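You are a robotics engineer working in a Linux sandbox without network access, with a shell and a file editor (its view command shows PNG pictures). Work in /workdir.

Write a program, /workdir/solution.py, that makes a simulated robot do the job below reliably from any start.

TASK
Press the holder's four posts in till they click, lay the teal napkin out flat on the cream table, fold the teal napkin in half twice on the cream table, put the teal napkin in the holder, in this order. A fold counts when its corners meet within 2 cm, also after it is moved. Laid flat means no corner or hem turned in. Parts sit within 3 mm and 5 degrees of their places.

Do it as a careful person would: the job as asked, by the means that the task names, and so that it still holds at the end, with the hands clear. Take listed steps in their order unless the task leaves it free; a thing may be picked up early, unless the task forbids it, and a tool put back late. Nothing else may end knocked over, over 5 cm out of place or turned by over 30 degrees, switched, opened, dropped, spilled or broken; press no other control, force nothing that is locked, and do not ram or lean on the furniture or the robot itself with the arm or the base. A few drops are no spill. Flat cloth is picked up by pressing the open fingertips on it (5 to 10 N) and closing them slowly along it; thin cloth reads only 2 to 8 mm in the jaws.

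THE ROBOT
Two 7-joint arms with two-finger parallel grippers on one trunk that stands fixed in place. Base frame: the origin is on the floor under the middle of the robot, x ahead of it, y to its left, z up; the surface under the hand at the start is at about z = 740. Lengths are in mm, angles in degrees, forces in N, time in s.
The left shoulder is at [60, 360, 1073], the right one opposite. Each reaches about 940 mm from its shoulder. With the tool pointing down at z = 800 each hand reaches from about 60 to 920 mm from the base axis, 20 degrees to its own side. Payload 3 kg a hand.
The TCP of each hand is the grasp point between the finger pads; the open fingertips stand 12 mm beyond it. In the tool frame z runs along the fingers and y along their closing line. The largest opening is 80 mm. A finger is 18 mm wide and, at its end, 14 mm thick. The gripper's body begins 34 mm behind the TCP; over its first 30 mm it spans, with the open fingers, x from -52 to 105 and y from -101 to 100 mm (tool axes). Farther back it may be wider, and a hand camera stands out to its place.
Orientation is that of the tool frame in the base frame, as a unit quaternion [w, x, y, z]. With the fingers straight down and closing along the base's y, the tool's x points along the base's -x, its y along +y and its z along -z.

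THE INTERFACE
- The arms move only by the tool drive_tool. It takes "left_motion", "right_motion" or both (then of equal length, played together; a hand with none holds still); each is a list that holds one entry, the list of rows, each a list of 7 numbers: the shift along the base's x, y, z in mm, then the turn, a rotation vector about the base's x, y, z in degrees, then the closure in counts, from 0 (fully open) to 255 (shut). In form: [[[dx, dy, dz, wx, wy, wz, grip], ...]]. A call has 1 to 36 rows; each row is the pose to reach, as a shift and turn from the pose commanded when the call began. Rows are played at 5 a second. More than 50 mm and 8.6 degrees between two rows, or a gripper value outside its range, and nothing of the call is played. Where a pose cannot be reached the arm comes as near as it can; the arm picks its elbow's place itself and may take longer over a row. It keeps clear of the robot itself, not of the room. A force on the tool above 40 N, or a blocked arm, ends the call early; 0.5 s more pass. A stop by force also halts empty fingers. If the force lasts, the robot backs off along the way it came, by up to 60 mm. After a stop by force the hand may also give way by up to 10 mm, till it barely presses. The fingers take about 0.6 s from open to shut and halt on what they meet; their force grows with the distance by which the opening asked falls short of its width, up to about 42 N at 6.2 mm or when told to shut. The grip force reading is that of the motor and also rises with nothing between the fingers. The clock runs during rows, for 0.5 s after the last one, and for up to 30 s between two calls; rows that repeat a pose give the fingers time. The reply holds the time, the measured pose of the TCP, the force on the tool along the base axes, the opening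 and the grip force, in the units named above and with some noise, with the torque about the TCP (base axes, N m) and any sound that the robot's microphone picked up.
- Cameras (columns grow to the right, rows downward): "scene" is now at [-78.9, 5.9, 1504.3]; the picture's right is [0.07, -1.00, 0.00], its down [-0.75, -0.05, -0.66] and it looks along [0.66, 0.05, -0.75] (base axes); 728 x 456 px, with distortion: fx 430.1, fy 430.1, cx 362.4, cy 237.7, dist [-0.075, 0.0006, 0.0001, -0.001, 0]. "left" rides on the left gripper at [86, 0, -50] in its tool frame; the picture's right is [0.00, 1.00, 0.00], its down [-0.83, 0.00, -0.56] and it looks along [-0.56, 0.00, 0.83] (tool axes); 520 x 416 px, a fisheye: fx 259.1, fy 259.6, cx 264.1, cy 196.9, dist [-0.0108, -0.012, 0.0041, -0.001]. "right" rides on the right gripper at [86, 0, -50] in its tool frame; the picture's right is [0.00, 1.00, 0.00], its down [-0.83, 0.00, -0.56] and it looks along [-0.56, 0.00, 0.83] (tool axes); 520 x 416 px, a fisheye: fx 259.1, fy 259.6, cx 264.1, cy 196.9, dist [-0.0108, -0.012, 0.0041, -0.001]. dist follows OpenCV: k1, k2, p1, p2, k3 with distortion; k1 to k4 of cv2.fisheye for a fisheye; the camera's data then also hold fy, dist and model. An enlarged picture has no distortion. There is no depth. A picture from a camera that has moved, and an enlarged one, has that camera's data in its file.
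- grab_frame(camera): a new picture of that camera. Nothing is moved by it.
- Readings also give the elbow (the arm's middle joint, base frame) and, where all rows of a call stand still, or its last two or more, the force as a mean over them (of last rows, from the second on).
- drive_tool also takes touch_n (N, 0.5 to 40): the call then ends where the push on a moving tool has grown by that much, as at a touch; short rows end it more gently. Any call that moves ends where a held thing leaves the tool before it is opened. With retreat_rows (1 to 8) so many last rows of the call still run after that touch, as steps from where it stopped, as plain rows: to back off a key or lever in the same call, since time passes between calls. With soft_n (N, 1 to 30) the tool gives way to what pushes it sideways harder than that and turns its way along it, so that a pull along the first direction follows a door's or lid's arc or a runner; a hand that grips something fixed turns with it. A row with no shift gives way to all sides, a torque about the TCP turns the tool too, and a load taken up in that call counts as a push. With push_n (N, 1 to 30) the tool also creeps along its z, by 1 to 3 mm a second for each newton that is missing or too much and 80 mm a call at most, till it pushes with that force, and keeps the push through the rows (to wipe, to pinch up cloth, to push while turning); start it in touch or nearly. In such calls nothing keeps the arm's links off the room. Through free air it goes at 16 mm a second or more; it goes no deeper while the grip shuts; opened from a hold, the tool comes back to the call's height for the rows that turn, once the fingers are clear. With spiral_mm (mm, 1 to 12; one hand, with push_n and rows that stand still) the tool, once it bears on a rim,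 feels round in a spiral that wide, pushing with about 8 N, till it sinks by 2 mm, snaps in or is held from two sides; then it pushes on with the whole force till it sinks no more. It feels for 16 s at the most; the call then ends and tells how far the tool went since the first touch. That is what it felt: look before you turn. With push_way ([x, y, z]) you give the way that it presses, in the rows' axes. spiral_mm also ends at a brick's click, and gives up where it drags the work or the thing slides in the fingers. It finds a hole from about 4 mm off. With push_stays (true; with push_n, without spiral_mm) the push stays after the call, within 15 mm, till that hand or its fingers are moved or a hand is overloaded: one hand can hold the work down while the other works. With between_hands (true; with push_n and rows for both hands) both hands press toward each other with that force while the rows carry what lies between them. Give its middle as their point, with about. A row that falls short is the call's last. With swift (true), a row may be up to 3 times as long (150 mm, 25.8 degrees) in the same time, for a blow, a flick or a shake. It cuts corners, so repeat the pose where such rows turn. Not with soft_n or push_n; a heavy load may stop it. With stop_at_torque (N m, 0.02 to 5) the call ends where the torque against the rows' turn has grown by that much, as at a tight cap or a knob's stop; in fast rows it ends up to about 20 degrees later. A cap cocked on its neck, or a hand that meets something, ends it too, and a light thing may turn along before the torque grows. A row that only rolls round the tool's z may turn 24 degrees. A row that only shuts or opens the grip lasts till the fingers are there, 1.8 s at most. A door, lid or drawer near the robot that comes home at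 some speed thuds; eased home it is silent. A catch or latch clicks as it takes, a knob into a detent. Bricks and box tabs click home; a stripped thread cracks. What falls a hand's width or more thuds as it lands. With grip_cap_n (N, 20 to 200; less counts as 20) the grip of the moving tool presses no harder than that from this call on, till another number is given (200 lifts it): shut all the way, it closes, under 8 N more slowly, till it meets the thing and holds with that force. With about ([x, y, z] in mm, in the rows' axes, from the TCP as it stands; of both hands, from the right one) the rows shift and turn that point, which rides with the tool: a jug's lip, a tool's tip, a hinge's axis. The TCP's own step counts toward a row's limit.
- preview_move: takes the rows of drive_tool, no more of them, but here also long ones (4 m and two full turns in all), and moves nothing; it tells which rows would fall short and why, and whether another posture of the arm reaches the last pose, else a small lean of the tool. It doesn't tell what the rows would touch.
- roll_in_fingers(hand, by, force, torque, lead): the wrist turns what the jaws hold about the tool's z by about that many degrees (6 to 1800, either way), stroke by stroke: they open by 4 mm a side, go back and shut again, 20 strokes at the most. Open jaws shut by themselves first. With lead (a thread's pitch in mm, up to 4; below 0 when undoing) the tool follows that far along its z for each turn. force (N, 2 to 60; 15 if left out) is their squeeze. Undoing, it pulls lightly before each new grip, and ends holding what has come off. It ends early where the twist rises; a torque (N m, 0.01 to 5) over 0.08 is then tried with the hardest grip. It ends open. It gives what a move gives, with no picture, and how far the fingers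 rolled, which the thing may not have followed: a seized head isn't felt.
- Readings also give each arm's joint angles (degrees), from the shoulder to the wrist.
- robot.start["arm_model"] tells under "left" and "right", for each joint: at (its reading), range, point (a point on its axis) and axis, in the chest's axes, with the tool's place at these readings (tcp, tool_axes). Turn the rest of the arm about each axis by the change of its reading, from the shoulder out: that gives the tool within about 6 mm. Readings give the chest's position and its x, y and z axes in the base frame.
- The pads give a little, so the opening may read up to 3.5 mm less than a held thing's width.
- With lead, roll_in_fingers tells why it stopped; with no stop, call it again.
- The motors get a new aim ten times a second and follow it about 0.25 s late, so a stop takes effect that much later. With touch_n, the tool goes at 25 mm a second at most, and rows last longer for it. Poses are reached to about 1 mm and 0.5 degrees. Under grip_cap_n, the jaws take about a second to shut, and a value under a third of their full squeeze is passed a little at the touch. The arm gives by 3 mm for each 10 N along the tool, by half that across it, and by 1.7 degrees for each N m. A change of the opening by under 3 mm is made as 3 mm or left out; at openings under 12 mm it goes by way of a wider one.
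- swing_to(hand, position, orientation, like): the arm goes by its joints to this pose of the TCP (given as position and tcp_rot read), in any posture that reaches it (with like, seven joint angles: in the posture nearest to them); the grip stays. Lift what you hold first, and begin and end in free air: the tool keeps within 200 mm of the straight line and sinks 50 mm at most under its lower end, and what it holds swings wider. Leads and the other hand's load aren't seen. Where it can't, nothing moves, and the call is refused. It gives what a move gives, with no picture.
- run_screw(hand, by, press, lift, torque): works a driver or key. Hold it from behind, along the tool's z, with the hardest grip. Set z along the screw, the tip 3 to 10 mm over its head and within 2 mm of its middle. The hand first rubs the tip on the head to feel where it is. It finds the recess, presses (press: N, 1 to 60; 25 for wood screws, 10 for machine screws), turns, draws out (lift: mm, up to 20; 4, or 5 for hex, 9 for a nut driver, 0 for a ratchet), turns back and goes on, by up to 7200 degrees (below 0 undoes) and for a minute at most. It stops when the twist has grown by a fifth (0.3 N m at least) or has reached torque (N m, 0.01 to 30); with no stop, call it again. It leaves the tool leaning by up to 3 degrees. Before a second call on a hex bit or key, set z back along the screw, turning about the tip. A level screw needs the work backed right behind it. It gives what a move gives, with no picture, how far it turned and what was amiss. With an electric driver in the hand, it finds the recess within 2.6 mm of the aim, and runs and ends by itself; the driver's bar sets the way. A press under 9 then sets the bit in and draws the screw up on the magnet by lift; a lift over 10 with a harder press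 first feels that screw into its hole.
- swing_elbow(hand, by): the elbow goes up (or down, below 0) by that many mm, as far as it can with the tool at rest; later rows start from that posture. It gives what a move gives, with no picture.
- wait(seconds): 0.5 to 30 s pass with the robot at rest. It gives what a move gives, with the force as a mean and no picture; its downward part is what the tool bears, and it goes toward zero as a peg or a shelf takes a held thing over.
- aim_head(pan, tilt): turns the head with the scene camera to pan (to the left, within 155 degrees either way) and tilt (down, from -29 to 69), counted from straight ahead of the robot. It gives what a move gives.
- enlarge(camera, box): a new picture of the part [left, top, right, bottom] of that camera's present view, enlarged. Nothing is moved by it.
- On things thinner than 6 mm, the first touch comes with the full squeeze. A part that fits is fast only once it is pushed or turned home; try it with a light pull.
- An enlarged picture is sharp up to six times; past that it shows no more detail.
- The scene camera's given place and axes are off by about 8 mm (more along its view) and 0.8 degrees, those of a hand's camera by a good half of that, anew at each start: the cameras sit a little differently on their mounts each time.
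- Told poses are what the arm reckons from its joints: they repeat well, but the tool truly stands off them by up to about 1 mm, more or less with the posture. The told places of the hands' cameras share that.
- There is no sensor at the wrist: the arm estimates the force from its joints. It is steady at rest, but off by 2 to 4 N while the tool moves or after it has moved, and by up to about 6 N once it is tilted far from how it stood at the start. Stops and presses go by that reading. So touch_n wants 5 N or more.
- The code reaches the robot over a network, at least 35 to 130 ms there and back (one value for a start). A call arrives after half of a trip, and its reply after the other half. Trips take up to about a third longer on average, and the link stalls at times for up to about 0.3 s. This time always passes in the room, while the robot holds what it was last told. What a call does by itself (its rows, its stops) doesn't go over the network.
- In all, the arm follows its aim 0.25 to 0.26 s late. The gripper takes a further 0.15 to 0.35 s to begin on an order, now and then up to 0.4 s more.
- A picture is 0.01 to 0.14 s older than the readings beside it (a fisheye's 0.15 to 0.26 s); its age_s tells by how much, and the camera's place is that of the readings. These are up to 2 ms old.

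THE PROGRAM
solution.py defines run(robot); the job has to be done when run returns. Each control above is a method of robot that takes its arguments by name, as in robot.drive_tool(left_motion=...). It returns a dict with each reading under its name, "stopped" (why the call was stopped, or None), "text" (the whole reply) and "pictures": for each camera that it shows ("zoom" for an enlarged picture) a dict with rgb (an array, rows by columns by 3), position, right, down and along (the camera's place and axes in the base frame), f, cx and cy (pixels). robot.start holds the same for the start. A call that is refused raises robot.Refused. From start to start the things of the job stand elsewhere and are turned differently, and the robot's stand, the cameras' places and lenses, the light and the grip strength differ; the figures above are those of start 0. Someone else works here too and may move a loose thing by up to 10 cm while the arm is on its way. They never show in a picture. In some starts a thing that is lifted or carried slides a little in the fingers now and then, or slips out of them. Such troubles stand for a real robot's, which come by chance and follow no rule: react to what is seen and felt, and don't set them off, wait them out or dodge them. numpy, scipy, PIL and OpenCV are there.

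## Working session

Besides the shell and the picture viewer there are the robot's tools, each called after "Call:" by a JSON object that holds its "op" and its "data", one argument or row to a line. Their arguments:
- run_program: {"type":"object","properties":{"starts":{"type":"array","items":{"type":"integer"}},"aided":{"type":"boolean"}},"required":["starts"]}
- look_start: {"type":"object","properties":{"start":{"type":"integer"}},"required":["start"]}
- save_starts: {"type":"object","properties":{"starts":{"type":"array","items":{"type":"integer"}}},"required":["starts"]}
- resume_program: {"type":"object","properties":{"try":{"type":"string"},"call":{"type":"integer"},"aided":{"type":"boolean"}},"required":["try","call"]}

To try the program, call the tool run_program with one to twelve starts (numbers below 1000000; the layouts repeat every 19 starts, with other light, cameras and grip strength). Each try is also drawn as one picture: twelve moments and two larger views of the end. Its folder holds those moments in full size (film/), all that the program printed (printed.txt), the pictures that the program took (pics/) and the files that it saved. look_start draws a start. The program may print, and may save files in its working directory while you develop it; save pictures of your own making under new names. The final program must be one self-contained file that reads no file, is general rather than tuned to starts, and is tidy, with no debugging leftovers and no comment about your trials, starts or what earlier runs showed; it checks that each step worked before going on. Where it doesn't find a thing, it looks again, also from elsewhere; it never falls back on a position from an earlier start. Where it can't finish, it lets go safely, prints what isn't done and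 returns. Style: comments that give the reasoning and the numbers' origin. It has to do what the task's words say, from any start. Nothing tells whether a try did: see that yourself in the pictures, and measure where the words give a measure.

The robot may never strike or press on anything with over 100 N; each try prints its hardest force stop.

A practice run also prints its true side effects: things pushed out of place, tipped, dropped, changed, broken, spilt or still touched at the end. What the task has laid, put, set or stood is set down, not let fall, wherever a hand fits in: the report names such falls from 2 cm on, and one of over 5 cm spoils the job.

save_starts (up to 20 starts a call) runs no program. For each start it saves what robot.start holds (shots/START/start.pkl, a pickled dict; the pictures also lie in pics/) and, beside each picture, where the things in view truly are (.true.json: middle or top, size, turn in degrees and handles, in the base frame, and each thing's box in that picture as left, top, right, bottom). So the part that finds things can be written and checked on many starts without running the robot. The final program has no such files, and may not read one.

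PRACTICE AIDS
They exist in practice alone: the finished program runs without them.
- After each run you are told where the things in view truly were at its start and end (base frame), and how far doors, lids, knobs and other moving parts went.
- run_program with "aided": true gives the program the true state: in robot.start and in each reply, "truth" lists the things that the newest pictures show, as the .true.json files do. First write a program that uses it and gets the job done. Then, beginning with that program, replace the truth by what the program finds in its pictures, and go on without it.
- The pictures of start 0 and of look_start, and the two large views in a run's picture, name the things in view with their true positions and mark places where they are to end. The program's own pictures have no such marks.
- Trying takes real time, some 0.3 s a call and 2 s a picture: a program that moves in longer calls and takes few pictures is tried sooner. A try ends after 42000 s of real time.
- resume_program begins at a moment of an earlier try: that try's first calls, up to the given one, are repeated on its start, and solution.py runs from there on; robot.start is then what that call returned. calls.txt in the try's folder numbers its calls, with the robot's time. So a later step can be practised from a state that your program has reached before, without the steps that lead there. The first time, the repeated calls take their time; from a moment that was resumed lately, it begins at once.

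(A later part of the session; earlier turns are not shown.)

```bash
cd /workdir && cat src/z48.py src/zdev.py /tmp/mk.sh /tmp/off.py src/h_main.py; cat /tmp/t8.py
```

```text
def gp(n,tag,a=None):
    rig=n.rig; rig.look('scene'); C=corners(rig); a=heading(SLANT+90) if a is None else a
    F=np.array([at(a,0),at(left_of(a),0),UP]); log('  ##'+tag,'max',round(max(dist(a,b) for a in C for b in C)),[(F@(c-at(C[0],740))).round().astype(int).tolist() for c in C],'t',rig.now['time_s'])
def rel(n,tag,pic=False):
    rig=n.rig; v=rig.look('scene'); C=corners(rig); H=n.hands
    hold=Hold(H.poses()); F=np.array([at(heading(hold.angle),0),at(heading(hold.angle+90),0),UP])
    log('  @'+tag,'max',round(max(dist(a,b) for a in C for b in C)),[rig.width(h) for h in H.pinches],[(F@(c-rig.pose('left').p)).round().astype(int).tolist() for c in C])
    if pic:
        P=[p.p for p in H.poses().values()]+list(C)
        keep(n.room,'p',rig.enlarge(v,[p+[a,b,0] for p in P for a in (-60,60) for b in (-60,60)]))
def to_hang(n,o):
    class Stop(Exception): pass
    H=n.hands; carry=H.carry
    def c(way,speed,rest=1):
        carry(way,speed,rest); raise Stop
    H.carry=c
    try: n.fold_second(o)
    except Stop: return True
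    finally: H.carry=carry
def lay(n,tag,marks,origin,angle,speed=90,pic=False):
    """marks: (s, v, z, lean)"""
    H=n.hands; hold=Hold(H.poses()); a=heading(angle); W=[]
    for s,v,z,lean in marks:
        P=hold.poses(origin+s*a+v*left_of(a),TOUCH_Z+z,angle)
        if not P: return log('no pose',tag,s,z)
        if lean: P={h:Pose(p.p,p.yaw,p.lean+(lean-p.lean@a)*a) for h,p in P.items()}
        W.append(P)
    up=hold.poses(hold.middle,TOUCH_Z+205,hold.angle)
    if not n.rig.can_follow([up]+W): return log('preview no',tag)
    H.carry([up,W[0]],150,rest=6); rel(n,'   hang',pic); H.carry(W[1:],speed,rest=3); rel(n,tag,pic)
def lay_swift(n,tag,marks,k,origin,angle,pic=False):
    H=n.hands; hold=Hold(H.poses()); a=heading(angle); W=[hold.poses(origin+s*a+v*left_of(a),TOUCH_Z+z,angle) for s,v,z,_ in marks]
    H.carry([hold.poses(hold.middle,TOUCH_Z+205,hold.angle),W[0]],150,rest=8); rel(n,'   hang',pic)
    n.rig.play({h:[(w[h],0.0) for w in W[1:k+1]] for h in HANDS},swift=True); H.carry(W[k+1:],90,rest=3); rel(n,tag,pic)
def marks_way(n,marks,origin,angle):
    hold=Hold(n.hands.poses()); a=heading(angle)
    return [hold.poses(origin-b*a,TOUCH_Z+z,angle,l) for b,z,l in marks]
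def open_front(H,ahead,jaws):
    H.work_jaws(jaws,{h:jaws/2*ahead for h in HANDS})
def close_front(H,ahead,jaws,push):
    H.work_jaws(0.0,{h:-jaws/2*ahead for h in HANDS},push)
def ptrial(n,k,push,jaws,rows=10,off=0.0,insets=(20,168),tilt=9,first=False,stages=None,ease=False):
    """k: node line from the rear end"""
    H=n.hands; rig=n.rig; rig.look('scene'); C=corners(rig)[:,:2]
    a=heading(30); s=C@a; rear,front=C[s<s.mean()].mean(0),C[s>s.mean()].mean(0); a=unit(front-rear); line=left_of(a); ang=angle_of(a)
    rim=(rear+front)/2 if k==8 else rear+(23.4*k-1.5)*a if k<8 else front-(23.4*(16-k)-1.5)*a
    rim=rim+off*a+3*line
    pin={h:Pinch(rim-d*line,ang+90,jaws,push=push) for h,d in zip(HANDS,insets)}
    P={h:tilted(at(pin[h].place,TABLE_Z+dip(tilt)),ang-90*SIDE[h],tilt) for h in HANDS}
    if first: H.hover(pin,P)
    H.pinches=pin; H.raked={h:0 for h in HANDS}
    rig.go({h:p.moved(40*UP) for h,p in P.items()},opening=jaws,speed=150); rig.go({h:p.moved(8*UP) for h,p in P.items()},speed=60)
    H.press(7.0,HANDS)
    if push>7: H.press(push,HANDS)
    def d(tag,pic=False):
        v=rig.look('left')
        if pic: keep(n.room,'p',v,'left')
        D=corners(rig)
        if D is None: rig.look('scene'); D=corners(rig)
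        return f"{tag} {((D[:,:2]-C)@np.array([a,line]).T).round().astype(int).tolist()}"
    out=[]
    if stages: stages(H,rig,jaws,push)
    else: rig.play({h:[(rig.pose(h),w) for w in [*np.linspace(jaws,0,rows+1)[1:],0,0]] for h in HANDS},push_n=push,push_way=STRAIGHT_DOWN)
    out.append(d('shut',True)); pass
    if ease: H.shift(6*UP,speed=4); out.append(d('eased'))
    rig.go({h:Pose(rig.pose(h).p+20*UP,p.yaw,p.lean) for h,p in P.items()},speed=60); out.append(d('up',True))
    log(f'T k{k} push {push} jaws {jaws} rows {rows} off {off}',[rig.width(h) for h in HANDS],[rig.now[h+'_grasp_force'] for h in HANDS],*out)
    H.shift(-17*UP,speed=60); H.work_jaws(jaws+6,{h:np.zeros(2) for h in HANDS},7.0); H.shift(40*UP,speed=100)
def to_first_carry(n,f,o,go=True):
    class Stop(Exception): pass
    H=n.hands; carry=H.carry
    def c(way,speed,rest=1):
        raise Stop
    H.carry=c
    try: f(o)
    except Stop: return True
    finally: H.carry=carry
def land(n,tag,marks,k,origin,speed=70,hang=False):
    """marks (s,z,lean); first k after the start are swift"""
    H=n.hands; hold=Hold(H.poses()); ang=30; a=heading(ang); W=[hold.poses(origin+s*a,TOUCH_Z+z,ang,l) for s,z,l in marks]
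    H.carry([hold.poses(origin+(marks[0][0]+10)*a,TOUCH_Z+200,ang,marks[0][2]),W[0]],150,rest=5)
    if hang: rel(n,'   hang',True)
    if k: n.rig.play({h:[(w[h],0.0) for w in W[1:k+1]] for h in HANDS},swift=True)
    H.carry(W[k+1:],speed,rest=1); rel(n,tag); keep(n.room,'q',n.rig.look('left'),'left')
def squeeze(end,cap=None,rows=6):
    def f(H,rig,jaws,push):
        rig.set_jaws(HANDS,end,rows=rows,rest=1,**(dict(grip_cap_n=cap) if cap else {})); log('   end',end,'cap',cap,[rig.width(h) for h in HANDS],[rig.now[h+'_grasp_force'] for h in HANDS],rig.now['time_s'])
    return f
def steps(n,tag,marks,end,first=0):
    H=n.hands; hold=Hold(H.poses())
    for i,(b,z,l) in enumerate(marks):
        H.carry([hold.poses(end-[b,0],TOUCH_Z+z,0,l)],90)
        if i>=first: rel(n,f'{tag} {b} {z} {l}')
    keep(n.room,'q',n.rig.look('left'),'left')
def two(mid,lift=1.5):
    def f(H,rig,jaws,push):
        rig.set_jaws(HANDS,mid,rows=5,rest=1); z=[rig.pose(h).p[2] for h in HANDS]; F=[rig.force(h)[2] for h in HANDS]
        H.shift((0.45*push+lift)*UP,speed=15); log('   mid',[rig.width(h) for h in HANDS],F,[round(rig.pose(h).p[2]-a,1) for h,a in zip(HANDS,z)],[rig.force(h)[2] for h in HANDS])
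        rig.set_jaws(HANDS,0.0,rows=5,rest=3)
    return f
def jaw(n,h='left',tag='j'):
    r=n.rig.note(n.rig.robot.enlarge(camera=h,box=[204,215,324,335])); keep(n.room,tag,View(r['pictures']['zoom']),h)
def rl(n,tag):
    rig=n.rig; rig.look('scene'); C=corners(rig); H=n.hands
    hold=Hold(H.poses()); F=np.array([at(heading(hold.angle),0),at(heading(hold.angle+90),0),UP]); R=(C-rig.pose('left').p)@F.T
    log('  @'+tag,'max',round(max(dist(a,b) for a in C for b in C)),[rig.width(h) for h in H.pinches],R.round().astype(int).tolist(),np.linalg.norm(R,axis=1).round(),rig.now['time_s'])
def side_pic(n):
    rig=n.rig; v=rig.look('scene'); C=corners(rig); P=[p.p for p in n.hands.poses().values()]+list(C)
    keep(n.room,'j',rig.enlarge(v,[p+[a,b,0] for p in P for a in (-40,40) for b in (-50,50)]))
def relay(n,tag,marks,end,pics=True,first=False,speed=90):
    H=n.hands; hold=Hold(H.poses()); W=[hold.poses(end-[b,0],TOUCH_Z+z,0,l) for b,z,l in marks]
    H.carry((hold.lift_way(end-[130,0],TOUCH_Z+200) if first else [hold.poses(end-[130,0],TOUCH_Z+200,0)])+W[:1],120,rest=4); rl(n,'   hang')
    H.carry(W[1:],speed); rl(n,tag)
    if pics: jaw(n); side_pic(n)
def smooth(n,place,ang,z=TABLE_Z,push=6.0,jaws=50):
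    H=n.hands; rig=n.rig; a=heading(ang)
    pin={'left':Pinch(place,ang+90,jaws)}; P={'left':Pose(at(place,z+TIP+3),ang-90)}
    H.hover(pin,P); H.descend({'left':P['left'].moved(12*UP)}); H.press(push,['left'])
    H.work_jaws(80,{'left':-(80-jaws)/2*a},push); keep(n.room,'j',rig.look('left'),'left'); H.rise()
def iron(n,o,inset=7,push=10.0,spots=(-45,45,-136,136)):
    H=n.hands; rig=n.rig; room=n.room; a=o.side(0)[0]; out,w=o.side(angle_of(a)-90); last=None
    for s in spots:
        place=o.box[:2]+(w-inset)*out+s*a; pin=Pinch(place,angle_of(out),80.0,tilts=(0,8,-8,16,-16,24,-24))
        opts=sorted(((c+5*(h!=last),h,p) for h in HANDS for c,p in H.stances(h,pin)),key=lambda x:x[0])
        if not opts: log('no stance',s); continue
        _,h,p=opts[0]; H.pinches={h:pin}
        if h!=last: room.park(); room.travel(h,p.at_height(TRAVEL_Z),opening=0.0)
        rig.go({h:p.moved(35*UP)},opening=0.0,rest=3); H.descend({h:p.moved(10*UP)}); H.press(7.0,[h]); H.work_jaws(80,{h:np.zeros(2)},push); H.shift(35*UP,speed=100)
        log('iron',s,h,p,rig.now['time_s']); last=h
def mpinch(n,depths=(5,164),tilts=(3,9),jaws=47,push=12,mode='pos',first=True,bow=0,hands=HANDS):
    H=n.hands; rig=n.rig; rig.look('scene'); C=corners(rig)[:,:2]
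    a=heading(30); s=C@a; rear,front=C[s<s.mean()].mean(0),C[s>s.mean()].mean(0); a=unit(front-rear); line=left_of(a); ang=angle_of(a); rim=(rear+front)/2
    def PP(rim):
        pin={h:Pinch(rim-d*line,ang+90,jaws,push=push) for h,d in zip(HANDS,depths) if h in hands}
        return pin,{h:tilted(at(pin[h].place,TABLE_Z+dip(t)),ang-90*SIDE[h],t) for h,t in zip(HANDS,tilts) if h in hands}
    pin,P=PP(rim)
    if first: H.hover(pin,P)
    else: rig.go({h:p.at_height(TRAVEL_Z) for h,p in P.items()},opening=jaws,rest=2)
    v=rig.look('left'); e=find_edge(v,n.room.cream['left'],rim,-line); pin,P=PP(rim-e*line); H.pinches=pin; H.raked={h:0 for h in HANDS}
    rig.go({h:p.moved(30*UP) for h,p in P.items()},speed=200); rig.go({h:p.moved(8*UP) for h,p in P.items()},speed=60); H.press(min(push,7.0),hands)
    if push>7: H.press(push,hands)
    jaw(n)
    if mode=='pos': rig.set_jaws(hands,0.0,rows=7)
    else: H.work_jaws(0.0,{h:np.zeros(2) for h in hands},push)
    rig.go({h:Pose(rig.pose(h).p+20*UP,p.yaw,p.lean) for h,p in P.items()},speed=60); log('edge',e); jaw(n); rl(n,'held'); return line
def margin(n,by=16):
    H=n.hands; line=mpinch(n,depths=(5,164),push=5,hands=['left'])
    H.shift(at(-by*line,0),speed=40); H.shift(-17*UP,speed=60); H.work_jaws(56,{'left':np.zeros(2)},3.0); H.shift(25*UP,speed=100); jaw(n); H.rise()
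def crease(n,lean=15,dwell=8):
    H=n.hands; rig=n.rig; hold=Hold(H.poses())
    P=hold.poses(hold.middle-[0.21*(lean+6),0],TOUCH_Z+6+0.25*lean,0,lean); log('crease',P)
    rig.go(P,speed=40); H.press(4.0,HANDS); rig.wait(dwell/5); probe(H,'creased'); log(H.poses(),[rig.force(h) for h in HANDS])
    H.work_jaws(44,{h:np.array([16.0,0]) for h in HANDS}); probe(H,'opened'); H.shift(40*UP,speed=70); probe(H,'up'); H.rise()
def page(n,table,mode,back=26,push=6.0,depths=(9,168),lead=0,jaws=40,pics=False,tilt=9):
    """table: (gap, lean) ascending; the hands are above the crease already"""
    H=n.hands; rig=n.rig; room=n.room; hold=Hold(H.poses()); a=heading(0); line=left_of(a)
    rig.go({h:tilted([630,p.p[1],TRAVEL_Z],-90*SIDE[h],tilt) for h,p in H.poses().items()},opening=jaws,rest=2)
    V={h:room.look(h) for h in HANDS}; tip={}
    for h,p in H.poses().items():
        g=np.array([633,{"left":212,"right":118}[h]]); keep(room,'j',V[h],h); e=find_edge(V[h],room.cream[h],g,-a); tip[h]=g[0]-e
    g=np.array([tip['left']-50,H.poses()['left'].p[1]+9]); rim=g[1]-find_edge(V['left'],room.cream['left'],g,-line)
    C0=corners(rig); log('PAGE',mode,back,push,'tip',tip,'rim',rim,'corners',(C0-[tip['left'],rim,740]).round().astype(int).tolist())
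    def pose(h,gap,z0):
        th=np.interp(gap,*zip(*table)); c,s=heading(th); r=14+gap/2
        P=tilted([tip[h]-back-14+r*c-12*s,rim-depths[HANDS.index(h)],z0+r*s+12*(c-1)],-90*SIDE[h],tilt); return Pose(P.p,P.yaw,P.lean+th*a)
    H.pinches={h:Pinch((0,0),90,jaws) for h in HANDS}; H.raked={h:-SIDE[h] for h in HANDS}
    z={h:TABLE_Z+dip(tilt) for h in HANDS}
    H.descend({h:pose(h,jaws,z[h]+10) for h in HANDS}); H.press(push,HANDS)
    z={h:z[h]+rig.pose(h).p[2]-pose(h,jaws,z[h]).p[2] for h in HANDS}; log('  z',z)
    def st(tag):
        if pics:
            for h in HANDS: jaw(n,h)
        else: rig.look('left')
        log('   ',tag,[rig.width(h) for h in HANDS],[round(rig.pose(h).p[2]-pose(h,rig.opening[h],z[h]).p[2],1) for h in HANDS],[rig.force(h)[2] for h in HANDS],(corners(rig)-C0)[:,:2].round().astype(int).tolist())
    st('down'); opt=dict(push_n=push,push_way=STRAIGHT_DOWN)
    if mode=='steps':
        for gaps_ in ((34,28,25),(21.5,18),(15,12),(8,4,0,0)):
            rig.play({h:[(rig.pose(h),gaps_[0])]+[(pose(h,g,z[h]),w) for g,w in zip(gaps_,gaps_[1:]+gaps_[-1:])] for h in HANDS},**opt); st(gaps_[-1])
    else:
        G=list(np.linspace(jaws,0,13))
        rig.play({h:[(pose(h,g,z[h]),w) for g,w in zip([jaws]*lead+G[1:]+[0,0],G[1:]+[0,0])] for h in HANDS},**opt); st('shut')
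    rig.go({h:tilted(p.p+20*UP,-90*SIDE[h],tilt) for h,p in H.poses().items()},speed=60); st('up')
    return all(map(H.holds,HANDS))
SAVED=[]
def nap(rig):
    t=rig.now.get('truth') or []; t=t['things'] if isinstance(t,dict) else t
    return next((x for x in t if x['name']=='teal napkin'),None)
def corners(rig):
    n=nap(rig); return None if n is None else np.array(n['own_corners'])
def keep(room,tag,v,camera='scene'):
    SAVED.append(dict(tag=tag,camera=camera,picture=dict(v.picture,rgb=cv2.imencode('.jpg',v.rgb,[cv2.IMWRITE_JPEG_QUALITY,95,cv2.IMWRITE_JPEG_SAMPLING_FACTOR,cv2.IMWRITE_JPEG_SAMPLING_FACTOR_444])[1]),t=room.rig.now['time_s'],mount=room.rig.mount[camera],cream=room.cream[camera],truth=nap(room.rig),table=room.table,holder=room.holder,block=room.block))
def dump_state(room):
    pickle.dump(dict(mount=room.rig.mount,cream=room.cream,table=room.table,holder=room.holder,block=room.block,home=room.home,lane=room.lane,seated=room.seated),open('state.pkl','wb'))
def restore(room):
    import base64
    s=pickle.loads(base64.b64decode(STATE)); room.rig.mount.update(s.pop('mount')); room.__dict__.update(s); dump_state(room)
def told(rig):
    n=nap(rig)
    if n is None: return ''
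    C=np.array(n['own_corners']); d=lambda i,j: round(dist(C[i],C[j]))
    return f"| open {n['lies_open']} top {n['top_z']:.0f} hems {d(0,1)} {d(1,2)} {d(2,3)} {d(3,0)} diag {d(0,2)} {d(1,3)} z {C[:,2].astype(int)}"
def centring(rig,poses,ahead,offset):
    C=corners(rig)
    if C is None: return ''
    C=C[:,:2]; s=C@ahead; lo,hi=C[s<s.mean()],C[s>=s.mean()]; a=left_of(ahead); out=[]
    for h,p in poses.items():
        f=lambda S: np.interp(p.p[:2]@a,*zip(*sorted((c@a,c@ahead) for c in S))) if np.ptp(S@a)>100 else (S@ahead).mean()
        out.append(round(float(p.p[:2]@ahead-(f(lo)+f(hi))/2),1))
    return out,'border ok' if (C[0]-C.mean(0))@offset>0 else 'BORDER WRONG'
HOLDERS=np.array([[604, -82], [653, -169], [452, -187], [489, -148], [570, -197], [602, -277], [557, -118], [490, -12], [662, -166], [627, -216], [660, -147], [669, -214], [530, -87], [694, -195], [519, -75], [468, -175], [546, -122], [789, -148], [729, -228]])
def K(room): return int(np.argmin(np.linalg.norm(HOLDERS-room.home[:2],axis=1)))
def corner_truth(rig,view,place):
    C=corners(rig)
    if C is None: return ''
    k=int(np.argmin(np.linalg.norm(C[:,:2]-place,axis=1))); out=unit(C[k,:2]-C[:,:2].mean(0))
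    return f"c{k} out {(C[k,:2]-place)@out:.0f} z {C[k,2]-740:.0f}"
def near_truth(rig,place,ahead,across):
    C=corners(rig)
    if C is None: return ''
    return [(k,round((c[:2]-place)@ahead),round((c[:2]-place)@across)) for k,c in enumerate(C) if dist(c[:2],place)<45 and c[2]<770]
def probe(H,tag):
    rig=H.rig
    if 'truth' not in rig.now: return
    for h in H.pinches: keep(H.room,tag,rig.look(h),h)
    C=corners(rig)
    if C is None: return
    hold=Hold(H.poses()); h=next(iter(H.pinches)); a=hold.angle if hold.gap else wrap(rig.pose(h).yaw,180); F=np.array([at(heading(a),0),at(heading(a+90),0),UP])
    log('  @'+tag,round(hold.gap),[rig.width(h) for h in H.pinches],[(F@(c-rig.pose(h).p)).round().astype(int).tolist() for c in C])
def gaps(rig,tag,ahead):
    rig.look('scene'); C=corners(rig)
    if C is None: return
    F=np.array([at(ahead,0),at(left_of(ahead),0),UP]); base=C[np.argmin(C[:,2])]
    log('  #'+tag,'max',round(max(dist(a,b) for a in C for b in C)),[(F@(c-base)).round().astype(int).tolist() for c in C])
def top_view(n,outline,tag):
    room=n.room; h='right'; yaw=bearing(h,outline.box[:2])
    room.travel(h,Pose(at(outline.box[:2]-10*heading(yaw),1000),yaw,-12*heading(yaw)) if dist(outline.box[:2],SHOULDER[h][:2])<650 else Pose(at(outline.box[:2]-20*heading(yaw),1000),yaw),rest=1)
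    keep(room,'top_'+tag,room.look(h),h); room.park()
#!/bin/bash
# usage: mk.sh STATE_RUN helper.py <<< body
cd /workdir; { cat src/$2; cat; } > src/z99.py; python3 src/build.py z99.py state=$1
import sys,pickle,numpy as np
sys.path.insert(0,'/workdir/src')
from dev import load_mod
m=load_mod()
def room_for(run):
    s=pickle.load(open(f'/workdir/runs/{run}/state.pkl','rb'))
    r=m.Room.__new__(m.Room); r.__dict__.update(s); r.in_block=[]
    class R:
        def pose(self,h): return m.PARK[h]
        def can_follow(self,w): return True
    r.rig=R(); return r
# ---- The job ----

def press_posts(room):
    if not (room.survey() or room.survey()):
        raise Trouble("the holder's holes could not be made out")
    Posts(room).run()
    log("posts done", room.rig.now["time_s"])  # DEV


def stow_napkin(room):
    Napkin(room).run()


def tidy_up(room):
    """Slides the holder back to where it stood, and takes the hands clear."""
    if room.home is not None and not (room.slide_holder(room.home) or room.holder_at(room.home, 40.0, 25.0)):
        raise Trouble("it would not slide there")
    room.park()


def attempt(room, step, undone):
    """True if the step gets done; else it tells what is left undone, and the hands let go."""
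    try:
        step(room)
        return True
    except (Trouble, room.rig.robot.Refused) as trouble:
        print(f"Not done: {undone} ({trouble}).")
        log("TROUBLE", trouble)  # DEV
        room.let_go()
        return False


def run(robot):
    room = Room(robot)
    if attempt(room, press_posts, "pressing all four posts in, and the napkin's steps"):
        attempt(room, stow_napkin, "folding the napkin and putting it in the holder")
    attempt(room, tidy_up, "putting the holder back in its place")
    n = Napkin(room); o = n.see("end", HOLDER_Z + 6); gaps(room.rig, "end", heading(0)); log(" end", n.is_loaded(o), room.holder, room.home)  # DEV
import sys; sys.path.insert(0,'/tmp')
from off import *
import json
np=m.np
S=json.load(open('/tmp/states.json'))
class O:
    def __init__(s,box,l,w): s.box=np.array(box,float); s.length=l; s.width=w; s.points=m.placed(m.rectangle(l,w),s.box)
    side=m.Outline.side
rng=np.random.default_rng(0)
for k,run in S.items():
  r=room_for(run); r.rig.now={"time_s":int(k)}; n=m.Napkin(r); H=n.hands; res=[]
  def sight(o,pin,poses): res.append([round(w["left"].lean[0]) for w in R[0](m.Hold(poses))][-6:-2]); return None
  R=[0]; plan=H.plan
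  def pl(p,route): R[0]=route; return plan(p,route)
  H.plan=pl
  n.sight=sight; m.log=lambda *a: None
  for ang in (28,35,41): n.fold_second(O([*n.spot,ang],372,184))
  y=min(160,r.lane+90)
  for i in range(4):
    o=O([620-67+rng.uniform(-8,8),y-5+rng.uniform(-8,8),rng.uniform(-5,5)],194,180)
    r.holder=np.array([max(535,n.near+125)+rng.uniform(-12,12),o.points[:,1].max()-186-55-135+rng.choice([-14,14]),rng.uniform(-8,8)]); c=len(res); n.load(o)
    if c==len(res): res.append(('FAIL',o.box,r.holder))
  print(k,round(n.near),round(r.lane),res)
```

```bash
cd /workdir && sed -n 1,260p src/a_core.py
```

```text
import itertools
import math

import cv2
import numpy as np
from scipy import ndimage, optimize, spatial, stats
from scipy.spatial.transform import Rotation
import time, pickle, json  # DEV
np.set_printoptions(precision=1, suppress=True, linewidth=200)  # DEV
CAP = 1e9  # DEV
def log(*a): open("log.txt", "a").write(" ".join(str(x) for x in a) + "\n")  # DEV

# Lengths are in mm, angles in degrees, forces in N; places are in the base frame.

# ---- The robot, from its description ----
HANDS = ("left", "right")
OTHER = {"left": "right", "right": "left"}
SIDE = {"left": 1.0, "right": -1.0}
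SHOULDER = {"left": np.array([60.0, 360.0, 1073.0]), "right": np.array([60.0, -360.0, 1073.0])}
DOWN = np.diag([-1.0, 1.0, -1.0])   # fingers down, hand camera toward the robot
UP = np.array([0.0, 0.0, 1.0])
FULL_OPEN = 80.0
EMPTY_JAWS = 0.9                    # shut on nothing, they read about 0.7
TIP = 12.0                          # the fingertips stand this far beyond the TCP
FINGER = (18.0, 14.0)               # a fingertip's width and thickness
WRIST_BACK, WRIST_OFF = 207.0, 88.0  # the wrist's middle from the TCP (arm model)
UPPER_ARM, FOREARM = 327.0, 393.0   # (arm model)
ELBOW_MAX_Y = 388.0                 # the elbow bulges by 95 mm, and the wall on the left may stand at 515
ARM_MAX, ARM_MIN = 690.0, 245.0     # shoulder to wrist: 719 stretched, 225 folded, less a margin
ROLL_RANGE = {"left": (-195.0, 105.0), "right": (-105.0, 195.0)}  # last joint, less 14 degrees
MAX_ROWS = 36

TABLE_Z = 740.0


class Trouble(Exception):
    """A step has failed in a way that trying again does not mend."""


# ---- Geometry ----

def unit(v):
    v = np.asarray(v, float)
    return v / max(np.linalg.norm(v), 1e-9)


def heading(deg):
    """The level unit vector at that angle from the base's x."""
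    return np.array([math.cos(math.radians(deg)), math.sin(math.radians(deg))])


def angle_of(v):
    return math.degrees(math.atan2(v[1], v[0]))


def wrap(deg, period=360.0):
    return (deg + period / 2) % period - period / 2


def left_of(v):
    return np.array([-v[1], v[0]])


def at(xy, z):
    return np.array([xy[0], xy[1], z], float)


def dist(a, b):
    return float(np.linalg.norm(np.asarray(a, float) - np.asarray(b, float)))


def placed(points, pose):
    """Points of a thing's own plane in the base frame; its pose is (x, y, angle)."""
    u = heading(pose[2])
    return np.asarray(pose[:2]) + np.asarray(points, float) @ np.array([u, left_of(u)])


def own_places(points, pose):
    """The other way round: places of the base frame in a thing's own plane."""
    return placed(np.asarray(points)[..., :2] - pose[:2], (0, 0, -pose[2]))


def rectangle(length, width):
    return np.array([[-1, -1], [1, -1], [1, 1], [-1, 1]]) * [length / 2, width / 2]


class Pose:
    """A tool pose: the TCP, a yaw about the vertical and a lean.

    At yaw 0 the hand camera looks along +x and the jaws close along y. The
    lean is a level vector: the fingers point that way by its length in degrees.
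    Blending these numbers never winds the wrist the long way round.
    """

    def __init__(self, p, yaw=0.0, lean=(0.0, 0.0)):
        self.p, self.yaw, self.lean = np.array(p, float), float(yaw), np.array(lean, float)

    @property
    def rot(self):
        swing, turn = (cv2.Rodrigues(np.radians(v))[0] for v in ([self.lean[1], -self.lean[0], 0], [0, 0, self.yaw]))
        return swing @ turn @ DOWN

    def moved(self, shift):
        return Pose(self.p + shift, self.yaw, self.lean)

    @property
    def tilt(self):
        return float(self.lean @ heading(self.yaw))

    def at_height(self, z):
        return Pose(at(self.p, z), self.yaw, self.lean)

    def blend(self, other, t):
        return Pose(self.p + t * (other.p - self.p), self.yaw + t * (other.yaw - self.yaw),
                    self.lean + t * (other.lean - self.lean))
    def __repr__(self): return f"<{self.p} yaw {self.yaw:.0f} lean {self.lean}>"  # DEV


def tilted(p, yaw, tilt):
    """A pose tilted about the jaws' closing line, so both fingertips stay level; above 0 the camera dips."""
    return Pose(p, yaw, tilt * heading(yaw))


def dip(tilt):
    """How far under the TCP a tilted finger's lowest edge lies."""
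    return TIP * math.cos(math.radians(tilt)) + FINGER[0] / 2 * math.sin(math.radians(abs(tilt)))


def bearing(hand, p):
    """The direction from that hand's shoulder to a place."""
    return angle_of(np.asarray(p)[:2] - SHOULDER[hand][:2])


def wrist_of(hand, pose):
    z = pose.rot[:, 2]
    flange = pose.p - WRIST_BACK * z
    # The wrist's middle lies beside the tool's axis, toward the forearm, which comes from above.
    back = SHOULDER[hand] + 150.0 * UP - flange
    return flange + WRIST_OFF * unit(back - (back @ z) * z)


def elbow_of(hand, wrist):
    """The elbow stands in the arm's upright plane; a hand drawn in sends it back and outward."""
    arm = wrist - SHOULDER[hand]
    length = np.linalg.norm(arm)
    rise = math.asin(arm[2] / length) + math.acos((UPPER_ARM ** 2 + length ** 2 - FOREARM ** 2) / (2 * UPPER_ARM * length))
    return SHOULDER[hand] + UPPER_ARM * at(math.cos(rise) * unit(arm[:2]), math.sin(rise))


def reaches(hand, pose, spare=0.0):
    """Whether the arm gets there with its last joint in range and its elbow off the wall on the left."""
    wrist, (low, high) = wrist_of(hand, pose), ROLL_RANGE[hand]
    if not (ARM_MIN + spare <= dist(wrist, SHOULDER[hand]) <= ARM_MAX - spare and low <= pose.yaw - bearing(hand, pose.p) <= high):
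        return False
    # With the hand high and drawn in, the arm also swivels its elbow outward, by up to 50 mm.
    return hand == "right" or (elbow_of(hand, wrist)[1] < max(ELBOW_MAX_Y, wrist[1])
                               and dist(pose.p[:2], SHOULDER[hand][:2]) > np.interp(pose.p[2], (880, 900, 1000), (0, 300, 360)))


def wrist_bend(hand, pose):
    """The angle between forearm and fingers at a pose within reach."""
    wrist = wrist_of(hand, pose)
    return math.degrees(math.acos(unit(wrist - elbow_of(hand, wrist)) @ pose.rot[:, 2]))


# ---- Cameras ----

class View:
    """A picture with its camera's place, corrected by a mount error (turn, shift in its axes)."""

    def __init__(self, picture, error=np.zeros(6)):
        self.picture, self.rgb = picture, picture["rgb"]
        told = np.array([picture["right"], picture["down"], picture["along"]], float).T
        told = Rotation.from_matrix(told).as_matrix()
        self.axes = told @ Rotation.from_rotvec(error[:3], degrees=True).as_matrix()
        self.eye = np.asarray(picture["position"], float) + told @ error[3:]
        self.focal = np.array([picture["f"], picture.get("fy", picture["f"])])
        self.middle = np.array([picture["cx"], picture["cy"]])
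        self.size = np.array(self.rgb.shape[1::-1])

    def project(self, points):
        """The pixels of points (any shape ending in 3)."""
        c = (np.asarray(points, float) - self.eye) @ self.axes
        k, model = self.picture.get("dist"), self.picture.get("model")
        if model == "fisheye":
            r = np.maximum(np.hypot(c[..., 0], c[..., 1]), 1e-9)
            t = np.arctan2(r, c[..., 2])
            bent = t * (1 + k[0] * t ** 2 + k[1] * t ** 4 + k[2] * t ** 6 + k[3] * t ** 8)
            xy = c[..., :2] * (np.where(t < 1.5, bent, 9.0) / r)[..., None]
        else:
            xy = c[..., :2] / np.maximum(c[..., 2:], 1.0)
            if model == "radial":
                x, y = np.clip(xy[..., 0], -1.5, 1.5), np.clip(xy[..., 1], -1.5, 1.5)
                r2 = x * x + y * y
                gain = 1 + k[0] * r2 + k[1] * r2 ** 2 + k[4] * r2 ** 3
                xy = np.stack([x * gain + 2 * k[2] * x * y + k[3] * (r2 + 2 * x * x),
                               y * gain + k[2] * (r2 + 2 * y * y) + 2 * k[3] * x * y], -1)
        return xy * self.focal + self.middle

    def rays(self, pixels):
        """Unit directions in the base frame through pixels (n by 2)."""
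        xy = (np.asarray(pixels, float).reshape(-1, 1, 2) - self.middle) / self.focal
        k, model = self.picture.get("dist"), self.picture.get("model")
        if model == "fisheye":
            xy = cv2.fisheye.undistortPoints(xy, np.eye(3), np.asarray(k, float))
        elif model == "radial":
            xy = cv2.undistortPoints(xy, np.eye(3), np.asarray(k, float))
        d = np.c_[xy.reshape(-1, 2), np.ones(len(xy))] @ self.axes.T
        return d / np.linalg.norm(d, axis=1, keepdims=True)

    def on_level(self, pixels, z):
        """Where the rays through pixels meet the level plane at height z (n by 2)."""
        d = self.rays(pixels)
        return (self.eye + d * ((z - self.eye[2]) / np.minimum(d[:, 2], -1e-3))[:, None])[:, :2]

    def sample(self, points, image=None):
        """The picture's values at points (rows by columns by 3); 0 outside the picture."""
        uv = self.project(points).astype(np.float32)
        return cv2.remap(self.rgb if image is None else image, uv[..., 0], uv[..., 1], cv2.INTER_LINEAR)


class Chart:
    """A level map seen from above, with x up and y to the left, `step` mm to a cell."""

    def __init__(self, centre, half, step):
        self.step = step
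        self.origin = np.asarray(centre[:2], float) + half
        self.shape = tuple(np.round(np.ones(2) * 2 * half / step).astype(int) + 1)

    def places(self, cells):
        return self.origin - np.asarray(cells, float)[..., ::-1] * self.step

    def cells(self, places):
        """(column, row) of places."""
        return ((self.origin - np.asarray(places, float)[..., :2]) / self.step)[..., ::-1]

    def grid(self, z):
        rows, cols = np.indices(self.shape)
        return np.dstack([self.places(np.dstack([cols, rows])), np.full(self.shape, float(z))])

    def mask(self, polygon):
        out = np.zeros(self.shape, np.uint8)
        cv2.fillPoly(out, [np.round(self.cells(polygon) * 16).astype(np.int32)], 1, shift=4)
        return out > 0


# ---- The robot's calls ----

class Rig:
    """Keeps the latest readings and turns poses into rows."""

    def __init__(self, robot):
        self.robot = robot
        self.now = dict(robot.start)
        self.opening = {h: self.width(h) if self.width(h) > 16 else 0.0 for h in HANDS}
        self.mount = {c: np.zeros(6) for c in ("scene",) + HANDS}
        self.clicks = 0

    def note(self, reply):
        self.now.update(reply)
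```

```bash
cd /workdir && cat src/e_shape.py; cat /tmp/r.sh; cat /tmp/states.json; tail -60 runs/151_start83/log.txt | cut -c1-220
```

```text
# ---- Making out the napkin ----

NAPKIN = 372.0      # its side; pale lines part it into four by four cells
CELL = 84.0         # the teal of a cell
LINE = 9.0          # the pale line on two sides of each cell; so two hems have a pale border and two have none


class Tip:
    """A point of the outline: its place, the way out from it, its opening angle, and how far round it lies."""

    def __init__(self, place, out, opening, along):
        self.place, self.out, self.opening, self.along = place, out, opening, along
        self.true = False   # whether it is one of the napkin's own corners
    def __repr__(self): return f"{'C' if self.true else 't'}{self.place.astype(int)}"  # DEV


def teal_in(view, cream, grid):
    """Which points of a grid the view shows as teal: over about half of the napkin's own tint."""
    tint = view.sample(grid, tints(view, cream))[..., 0] * seen(view, grid)
    return tint < (min(-0.15, 0.45 * np.median(tint[tint < -0.15])) if np.any(tint < -0.15) else -0.15)


class Outline:
    """The napkin as one view shows it, taken to lie at one height."""

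    def __init__(self, view, cream, table, level=TABLE_Z + 2):
        chart = self.chart = Chart(table, np.array([360.0, 510.0]), 1.5)
        self.view, self.cream, self.level = view, cream, level
        self.teal = teal_in(view, cream, chart.grid(level)) & chart.mask(placed(rectangle(*TABLE_SIZE), table))
        # Closing by 14 mm bridges the pale lines.
        size = 2 * round(7 / chart.step) + 1
        whole = cv2.morphologyEx(self.teal.astype(np.uint8), cv2.MORPH_CLOSE,
                                 cv2.getStructuringElement(cv2.MORPH_ELLIPSE, (size, size)))
        contours = cv2.findContours(whole, cv2.RETR_EXTERNAL, cv2.CHAIN_APPROX_NONE)[0]
        contour = max(contours, key=cv2.contourArea, default=np.zeros((1, 1, 2), np.int32))
        self.area = cv2.contourArea(contour) * chart.step ** 2
        self.found = self.area > CELL ** 2
        if self.found:
            points = ndimage.gaussian_filter1d(chart.places(contour[:, 0]), 1.0, axis=0, mode="wrap")
            way = np.r_[0, np.cumsum(np.linalg.norm(np.roll(points, -1, 0) - points, axis=1))]
            marks = np.arange(0, way[-1], 2.0)
            self.points = np.transpose([np.interp(marks, way[:-1], column, period=way[-1]) for column in points.T])
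            self.mask, self.girth = chart.mask(self.points), way[-1]
            self.middle = chart.places(np.argwhere(self.mask).mean(0)[::-1])
            self.tips = self.find_tips()
            self.mark_corners()
            middle, sides, angle = cv2.minAreaRect(self.points.astype(np.float32))
            self.box = np.array([*middle, wrap(angle + 90 * (sides[0] < sides[1]), 180)])    # along its length
            self.length, self.width = max(sides), min(sides)
            self.fill = self.area / np.prod(sides)

    def find_tips(self):
        """The outline's points, judged over 40 mm to each side."""
        back, ahead = np.roll(self.points, 20, 0) - self.points, np.roll(self.points, -20, 0) - self.points
        back, ahead = (v / np.linalg.norm(v, axis=1, keepdims=True) for v in (back, ahead))
        turn = np.degrees(np.arctan2(ahead[:, 0] * back[:, 1] - ahead[:, 1] * back[:, 0], np.sum(ahead * back, 1)))
        opening = (turn * np.sign(cv2.contourArea(self.points.astype(np.float32), True))) % 360
        sharp = (opening == ndimage.minimum_filter1d(opening, 25, mode="wrap")) & (opening < 150)
        return [Tip(self.points[i], unit(-back[i] - ahead[i]), opening[i], 2.0 * i) for i in np.flatnonzero(sharp)]

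    def mark_corners(self):
        """A true corner is the tip of a whole cell; a fold cuts its cells short."""
        labels = ndimage.label(ndimage.binary_erosion(self.teal & self.mask))[0]
        # Each patch as a share of a cell; the erosion takes 0.07 off it.
        shares = np.r_[0, np.bincount(labels.ravel())[1:]] * (self.chart.step / CELL) ** 2
        self.shares, self.cells = ndimage.maximum_filter((shares * (shares < 1.15))[labels], 9), -np.sort(-np.r_[shares, np.zeros(16)])
        for label in np.flatnonzero((shares > 0.55) & (shares < 1.25)):
            cell = self.chart.places(np.argwhere(labels == label)[:, ::-1]).astype(np.float32)
            box = cv2.minAreaRect(cell)
            fill = len(cell) * self.chart.step ** 2 / np.prod(box[1])
            if fill < 0.72 or min(box[1]) < 0.7 * CELL or max(box[1]) > 1.2 * CELL:
                continue
            for tip in self.tips:
                for vertex in cv2.boxPoints(box):
                    out = unit(vertex - box[0])
                    if dist(vertex, tip.place) < 17 and tip.opening < 120 and out @ tip.out > 0.9:
                        tip.true, tip.out = True, out

    def wholeness(self, a, b):
        """The least share of a cell along the side from a to b: about 0.9 where that is a hem lying flat."""
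        inward = unit(left_of(b - a))
        places = np.linspace(a, b, 9)[1::2] + 45 * np.sign(inward @ (self.middle - a)) * inward
        return ndimage.map_coordinates(self.shares, self.chart.cells(places).T[::-1], order=0).min()

    def quarter_share(self, place, out):
        """The least share of a cell among the four at a corner."""
        places = placed(list(itertools.product((-45, -130), repeat=2)), (*place, angle_of(out) - 45))
        return ndimage.map_coordinates(self.shares, self.chart.cells(places).T[::-1], order=0).min()

    def corners(self):
        """The tips that lie outermost along its box's diagonals, each with that diagonal: near right, far right and so on."""
        ways = [heading(wrap(self.box[2], 90) + turn) for turn in (-135, -45, 45, 135)]
        return [(max(self.tips, key=lambda tip: tip.place @ out), out) for out in ways]

    def depth(self, place):
        """How far inside the outline a place lies."""
        return cv2.pointPolygonTest(self.points.astype(np.float32), (float(place[0]), float(place[1])), True)

    def side(self, angle):
        """The way out from the box's side that faces nearest to that angle, and how far out that side lies."""
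        turn = 90 * round((angle - self.box[2]) / 90)
        return heading(self.box[2] + turn), (self.width if turn % 180 else self.length) / 2

    def shift_to(self, view, cream, place):
        """How far a closer view puts the cloth round that place from here, and how well the two then agree."""
        patch, wide = Chart(place, 90.0, 1.5), Chart(place, 111.0, 1.5)
        grid = patch.grid(self.level)
        close = (teal_in(view, cream, grid) - 0.5) * seen(view, grid)
        cells = self.chart.cells(wide.grid(0)).astype(np.float32)
        own = cv2.remap(self.teal.astype(np.float32), cells[..., 0], cells[..., 1], cv2.INTER_LINEAR) - 0.5
        _, best, _, cell = cv2.minMaxLoc(cv2.matchTemplate(own, close.astype(np.float32), cv2.TM_CCORR))
        return patch.origin - wide.places(cell), best / max(np.sum(close ** 2), 1.0)


def cloth_in(view, cream, grid):
    """Which points of a grid, in steps of 0.5 mm, show the napkin with its pale border."""
    teal = teal_in(view, cream, grid)
    tint, gap = view.sample(grid, tints(view, cream))[..., 0], ndimage.distance_transform_edt(~teal) * 0.5
    table = ((gap > 14) & (gap < 26) & seen(view, grid)).astype(np.float32)
    # The border is bluer than the table beside it by 0.06 and more; in a shadow both are redder.
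    beside = cv2.GaussianBlur(tint * table, (0, 0), 24) / np.maximum(cv2.GaussianBlur(table, (0, 0), 24), 1e-3)
    return ndimage.binary_opening(teal | (tint < beside - 0.04) & (gap < 12) & seen(view, grid), iterations=3)


def level_grid(origin, ahead, across, rows, columns):
    """Points on a lying cloth, in steps of 0.5 mm over those two ranges."""
    grid = origin + np.arange(*rows, 0.5)[:, None, None] * ahead + np.arange(*columns, 0.5)[:, None] * across
    return np.dstack([grid, np.full(grid.shape[:2], TABLE_Z + 2)])


def find_tip(view, cream, place, out):
    """The cloth's outermost point near a place, and its width 14 mm behind that; or None."""
    grid = level_grid(place, out, left_of(out), (-70, 70), (-70, 70))
    cloth = cloth_in(view, cream, grid)
    end = max(np.flatnonzero(cloth.sum(1) > 2), default=0)
    if not 28 <= end < len(cloth) - 1 or not cloth[end - 6].any():
        return None
    return grid[end - 6][cloth[end - 6]].mean(0)[:2] + 3 * out, cloth[end - 28].sum() * 0.5


def edge_points(cloth, visible, lines):
    """(line, first point with cloth) for those lines of a grid on which bare table is seen before it."""
    lines = lines[lines < len(cloth)]
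    first = cloth[lines].argmax(1)
    return np.c_[lines, first][(first > 20) & visible[lines, first - 20]]


def find_edge(view, cream, guess, inward):
    """How far inward of a guess the cloth's edge lies; or None."""
    grid = level_grid(guess, left_of(inward), inward, (-35, 35), (-45, 45))
    points = edge_points(cloth_in(view, cream, grid), seen(view, grid), np.arange(0, len(grid), 4))
    return np.median(points[:, 1]) / 2 - 45 if len(points) > 12 else None


def find_corner(view, cream, guess, ahead, across, reach, length=110.0):
    """Where a hem meets a side within `reach` of a guess, and the way that hem runs; or None.

    The cloth lies `ahead` of the hem and `across` from the side. So much of the hem's length is used.
    """
    grid = level_grid(guess, ahead, across, (-reach - 25, reach + 70), (-reach - 25, reach + length))
    cloth, visible = cloth_in(view, cream, grid), seen(view, grid)
    hem = edge_points(cloth.T, visible.T, int(2 * (2 * reach + 25)) + np.arange(0, 120, 4))
    if len(hem) < 8:
        return None
    side = edge_points(cloth, visible, int(np.median(hem[:, 1])) + np.arange(24, 100, 4))
    if len(side) < 8:
        return None
    column = np.median(side[:, 1])
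    hem = edge_points(cloth.T, visible.T, int(column) + np.arange(20, int(2 * length), 4))
    if len(hem) < 20:
        return None
    slope = stats.theilslopes(hem[:, 1], hem[:, 0])[0]
    row = np.median(hem[:, 1] - slope * (hem[:, 0] - column))
    column += slope * (np.median(side[:, 0]) - row)
    return grid[0, 0, :2] + (row * ahead + column * across) / 2, unit(across + slope * ahead)
#!/bin/bash
cd /workdir; r=$(ls -d runs/* | tail -1); r=${r#runs/}; date; echo $r; grep -v "slide\|holder \[\|post \[\|grip right\|slid \|shift\|ends" runs/$r/log.txt | sed 's/<.*> off/off/; s/| open/|/' | cut -c1-220; [ -n "$1" ] && python3 /tmp/v3.py ${2:-4} $r:$1
{"0": "102_start38", "1": "093_start20", "2": "102_start40", "3": "102_start41", "5": "102_start43", "7": "102_start45", "8": "102_start46", "13": "102_start51", "15": "093_start34", "16": "102_start54", "17": "093_start36", "11": "102_start49", "18": "102_start56"}   table [600. 118.   0.] 0.59
   holder [500.4 -19.5  -3.2] 0.66 [67 67 62 67]
   holder [500.8 -20.2  -3.5] 0.66 [64 67 67 67]
   holder [488.1 -18.1  -3.2] 0.73 [67 67  0  0]
   holder [488.1 -18.1  -3.2] 0.73 [67 67  0  0]
   holder [485.9 -12.5  -3. ] 0.72 [67 67  0 18]
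   holder [485.9 -12.5  -3. ] 0.72 [67 67  0 18]
   holder [487.8  -9.5  -3.4] 0.78 [67  2 20 67]
   holder [487.8  -9.5  -3.4] 0.78 [67  2 20 67]
   holder [491.6  -9.9  -3.1] 0.8 [67 67 67  0]
   holder [491.6  -9.9  -3.1] 0.8 [67 67 67  0]
   holder [488.3  -9.4  -3.3] 0.77 [41 67 67 67]
   holder [485.7 -11.6  -3.3] 0.87 [65 46 67 67]
   mounts {'left': array([0.2, 0.1, 0. , 2.7, 1.4, 9.3]), 'right': array([ 0.2,  0.3,  0.3, -3.7, -2.3,  0.9]), 'scene': array([-0.4, -0.3,  0. , -2.5,  1.5,  3.5])} rms 0.38 n 25 holder [489.2 -12.3  -3.3]
   table [576.  122.   -0.5] 0.74
   holder [489.6 -12.   -3.2] 0.66 [67 67 64 67]
   block [542.3 503.7 -12.5] [50  5 49  9]
   block [542.4 503.7 -12.4] [50  5 48 10]
   post [614.1 487.8] score [0.8, 0.83]
  grip left <[614.1 487.8 785. ] yaw -12 lean [ 0. -0.]> w 14.0 t 54.0
  seat offset [-1.5 -0.8]
  aim left [611.3 -18.2] [-1.5 -0.8] False [([612.0, -18.0, 838.0], 0, -125.0)] <[611.  -17.6 843.9] yaw -35 lean [ 0.1 -0. ]>
  peck <[609.6 -18.1 799. ] yaw -35 lean [ 0.2 -0.1]> [609.5 -18.2 790.4] [1.4 0.2 0.7] t 72.7
  push 12 <[610.1 -18.9 785.8] yaw -35 lean [ 0.1 -0. ]> [-1.4  1.4 11.3] t 74.3
      stop: stopped in row 1 (left hand): the force on the tool changed by as much as was asked; the commanded pose now li {'left': <[609.5 -18.6 826.8] yaw -35 lean [ 0.2 -0.2]>}
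      heard snap 83.2
  push 30 <[611.8 -19.9 825.5] yaw -35 lean [ 0.7 -0.2]> [-8.7  5.2 31.2] t 83.2
   block [541.2 503.6 -12.6] [49  9 31 10]
   block [541.1 503.6 -12.5] [50 10 32 10]
   post [565.5 498.7] score [0.77, 0.82]
  grip left <[565.5 498.7 785. ] yaw -13 lean [ 0. -0.]> w 14.0 t 103.6
  seat offset [-0.5 -0.3]
      stop: stopped in row 21 (left hand): the held thing left the tool; the commanded pose is now the measured one {'left': <[ 482.5 -133.7  845.6] yaw -50 lean [ 0.2 -0.1]>}
  aim left [ 482.5 -133.1] [-0.5 -0.3] False [] <[ 482.2 -133.2  843.8] yaw -50 lean [ 0.2 -0.2]>
   holder [489.6 -12.   -3.2] 0.65 [67 64 64 67]
   bar [ 558.  -360.    22.5] 0.88
   lying [ 559.2 -366.   206.5] 0.71 crease 2.1 7.4 yellow 0.35
   post [ 544.9 -341.7] score [0.12, 0.12]
   upright [ 544.9 -341.7] 0.12 -0.14
   lying [ 552.6 -352.5  204.5] 0.46 crease 2.4 9.3 yellow 0.33
   post [ 537.4 -325.3] score [0.1, 0.11]
   upright [ 537.4 -325.3] 0.1 -0.1
   post [ 536.6 -335. ] score [0.12, 0.13]
   upright [ 536.6 -335. ] 0.12 -0.1
  examine [ 558.  -360.    22.5] [(np.float64(0.7136635132672124), True, array([ 559.2, -366. ,  206.5]), 740.0)] [([468.0, 519.0, 778.0], 0, -102.0), ([517.0, 509.0, 778.0], 0, -102.0), ([560.0, -366.0, 747.0], 90, -64.
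TROUBLE a post has rolled to where no hand gets at it
SEE end #0 [481. 300. -87.] 214 143 fill 0.783 cell [0.0, 0.0, 0.04] area 24 C 0 | open 0.18 top 812 hems 152 149 149 146 diag 83 256 z [741 746 812 741] t 135
  #end max 256 [[0, 0, 0], [130, -79, 5], [39, 19, 71], [8, 146, 0]]
 end False [489.6 -12.   -3.2] None
```

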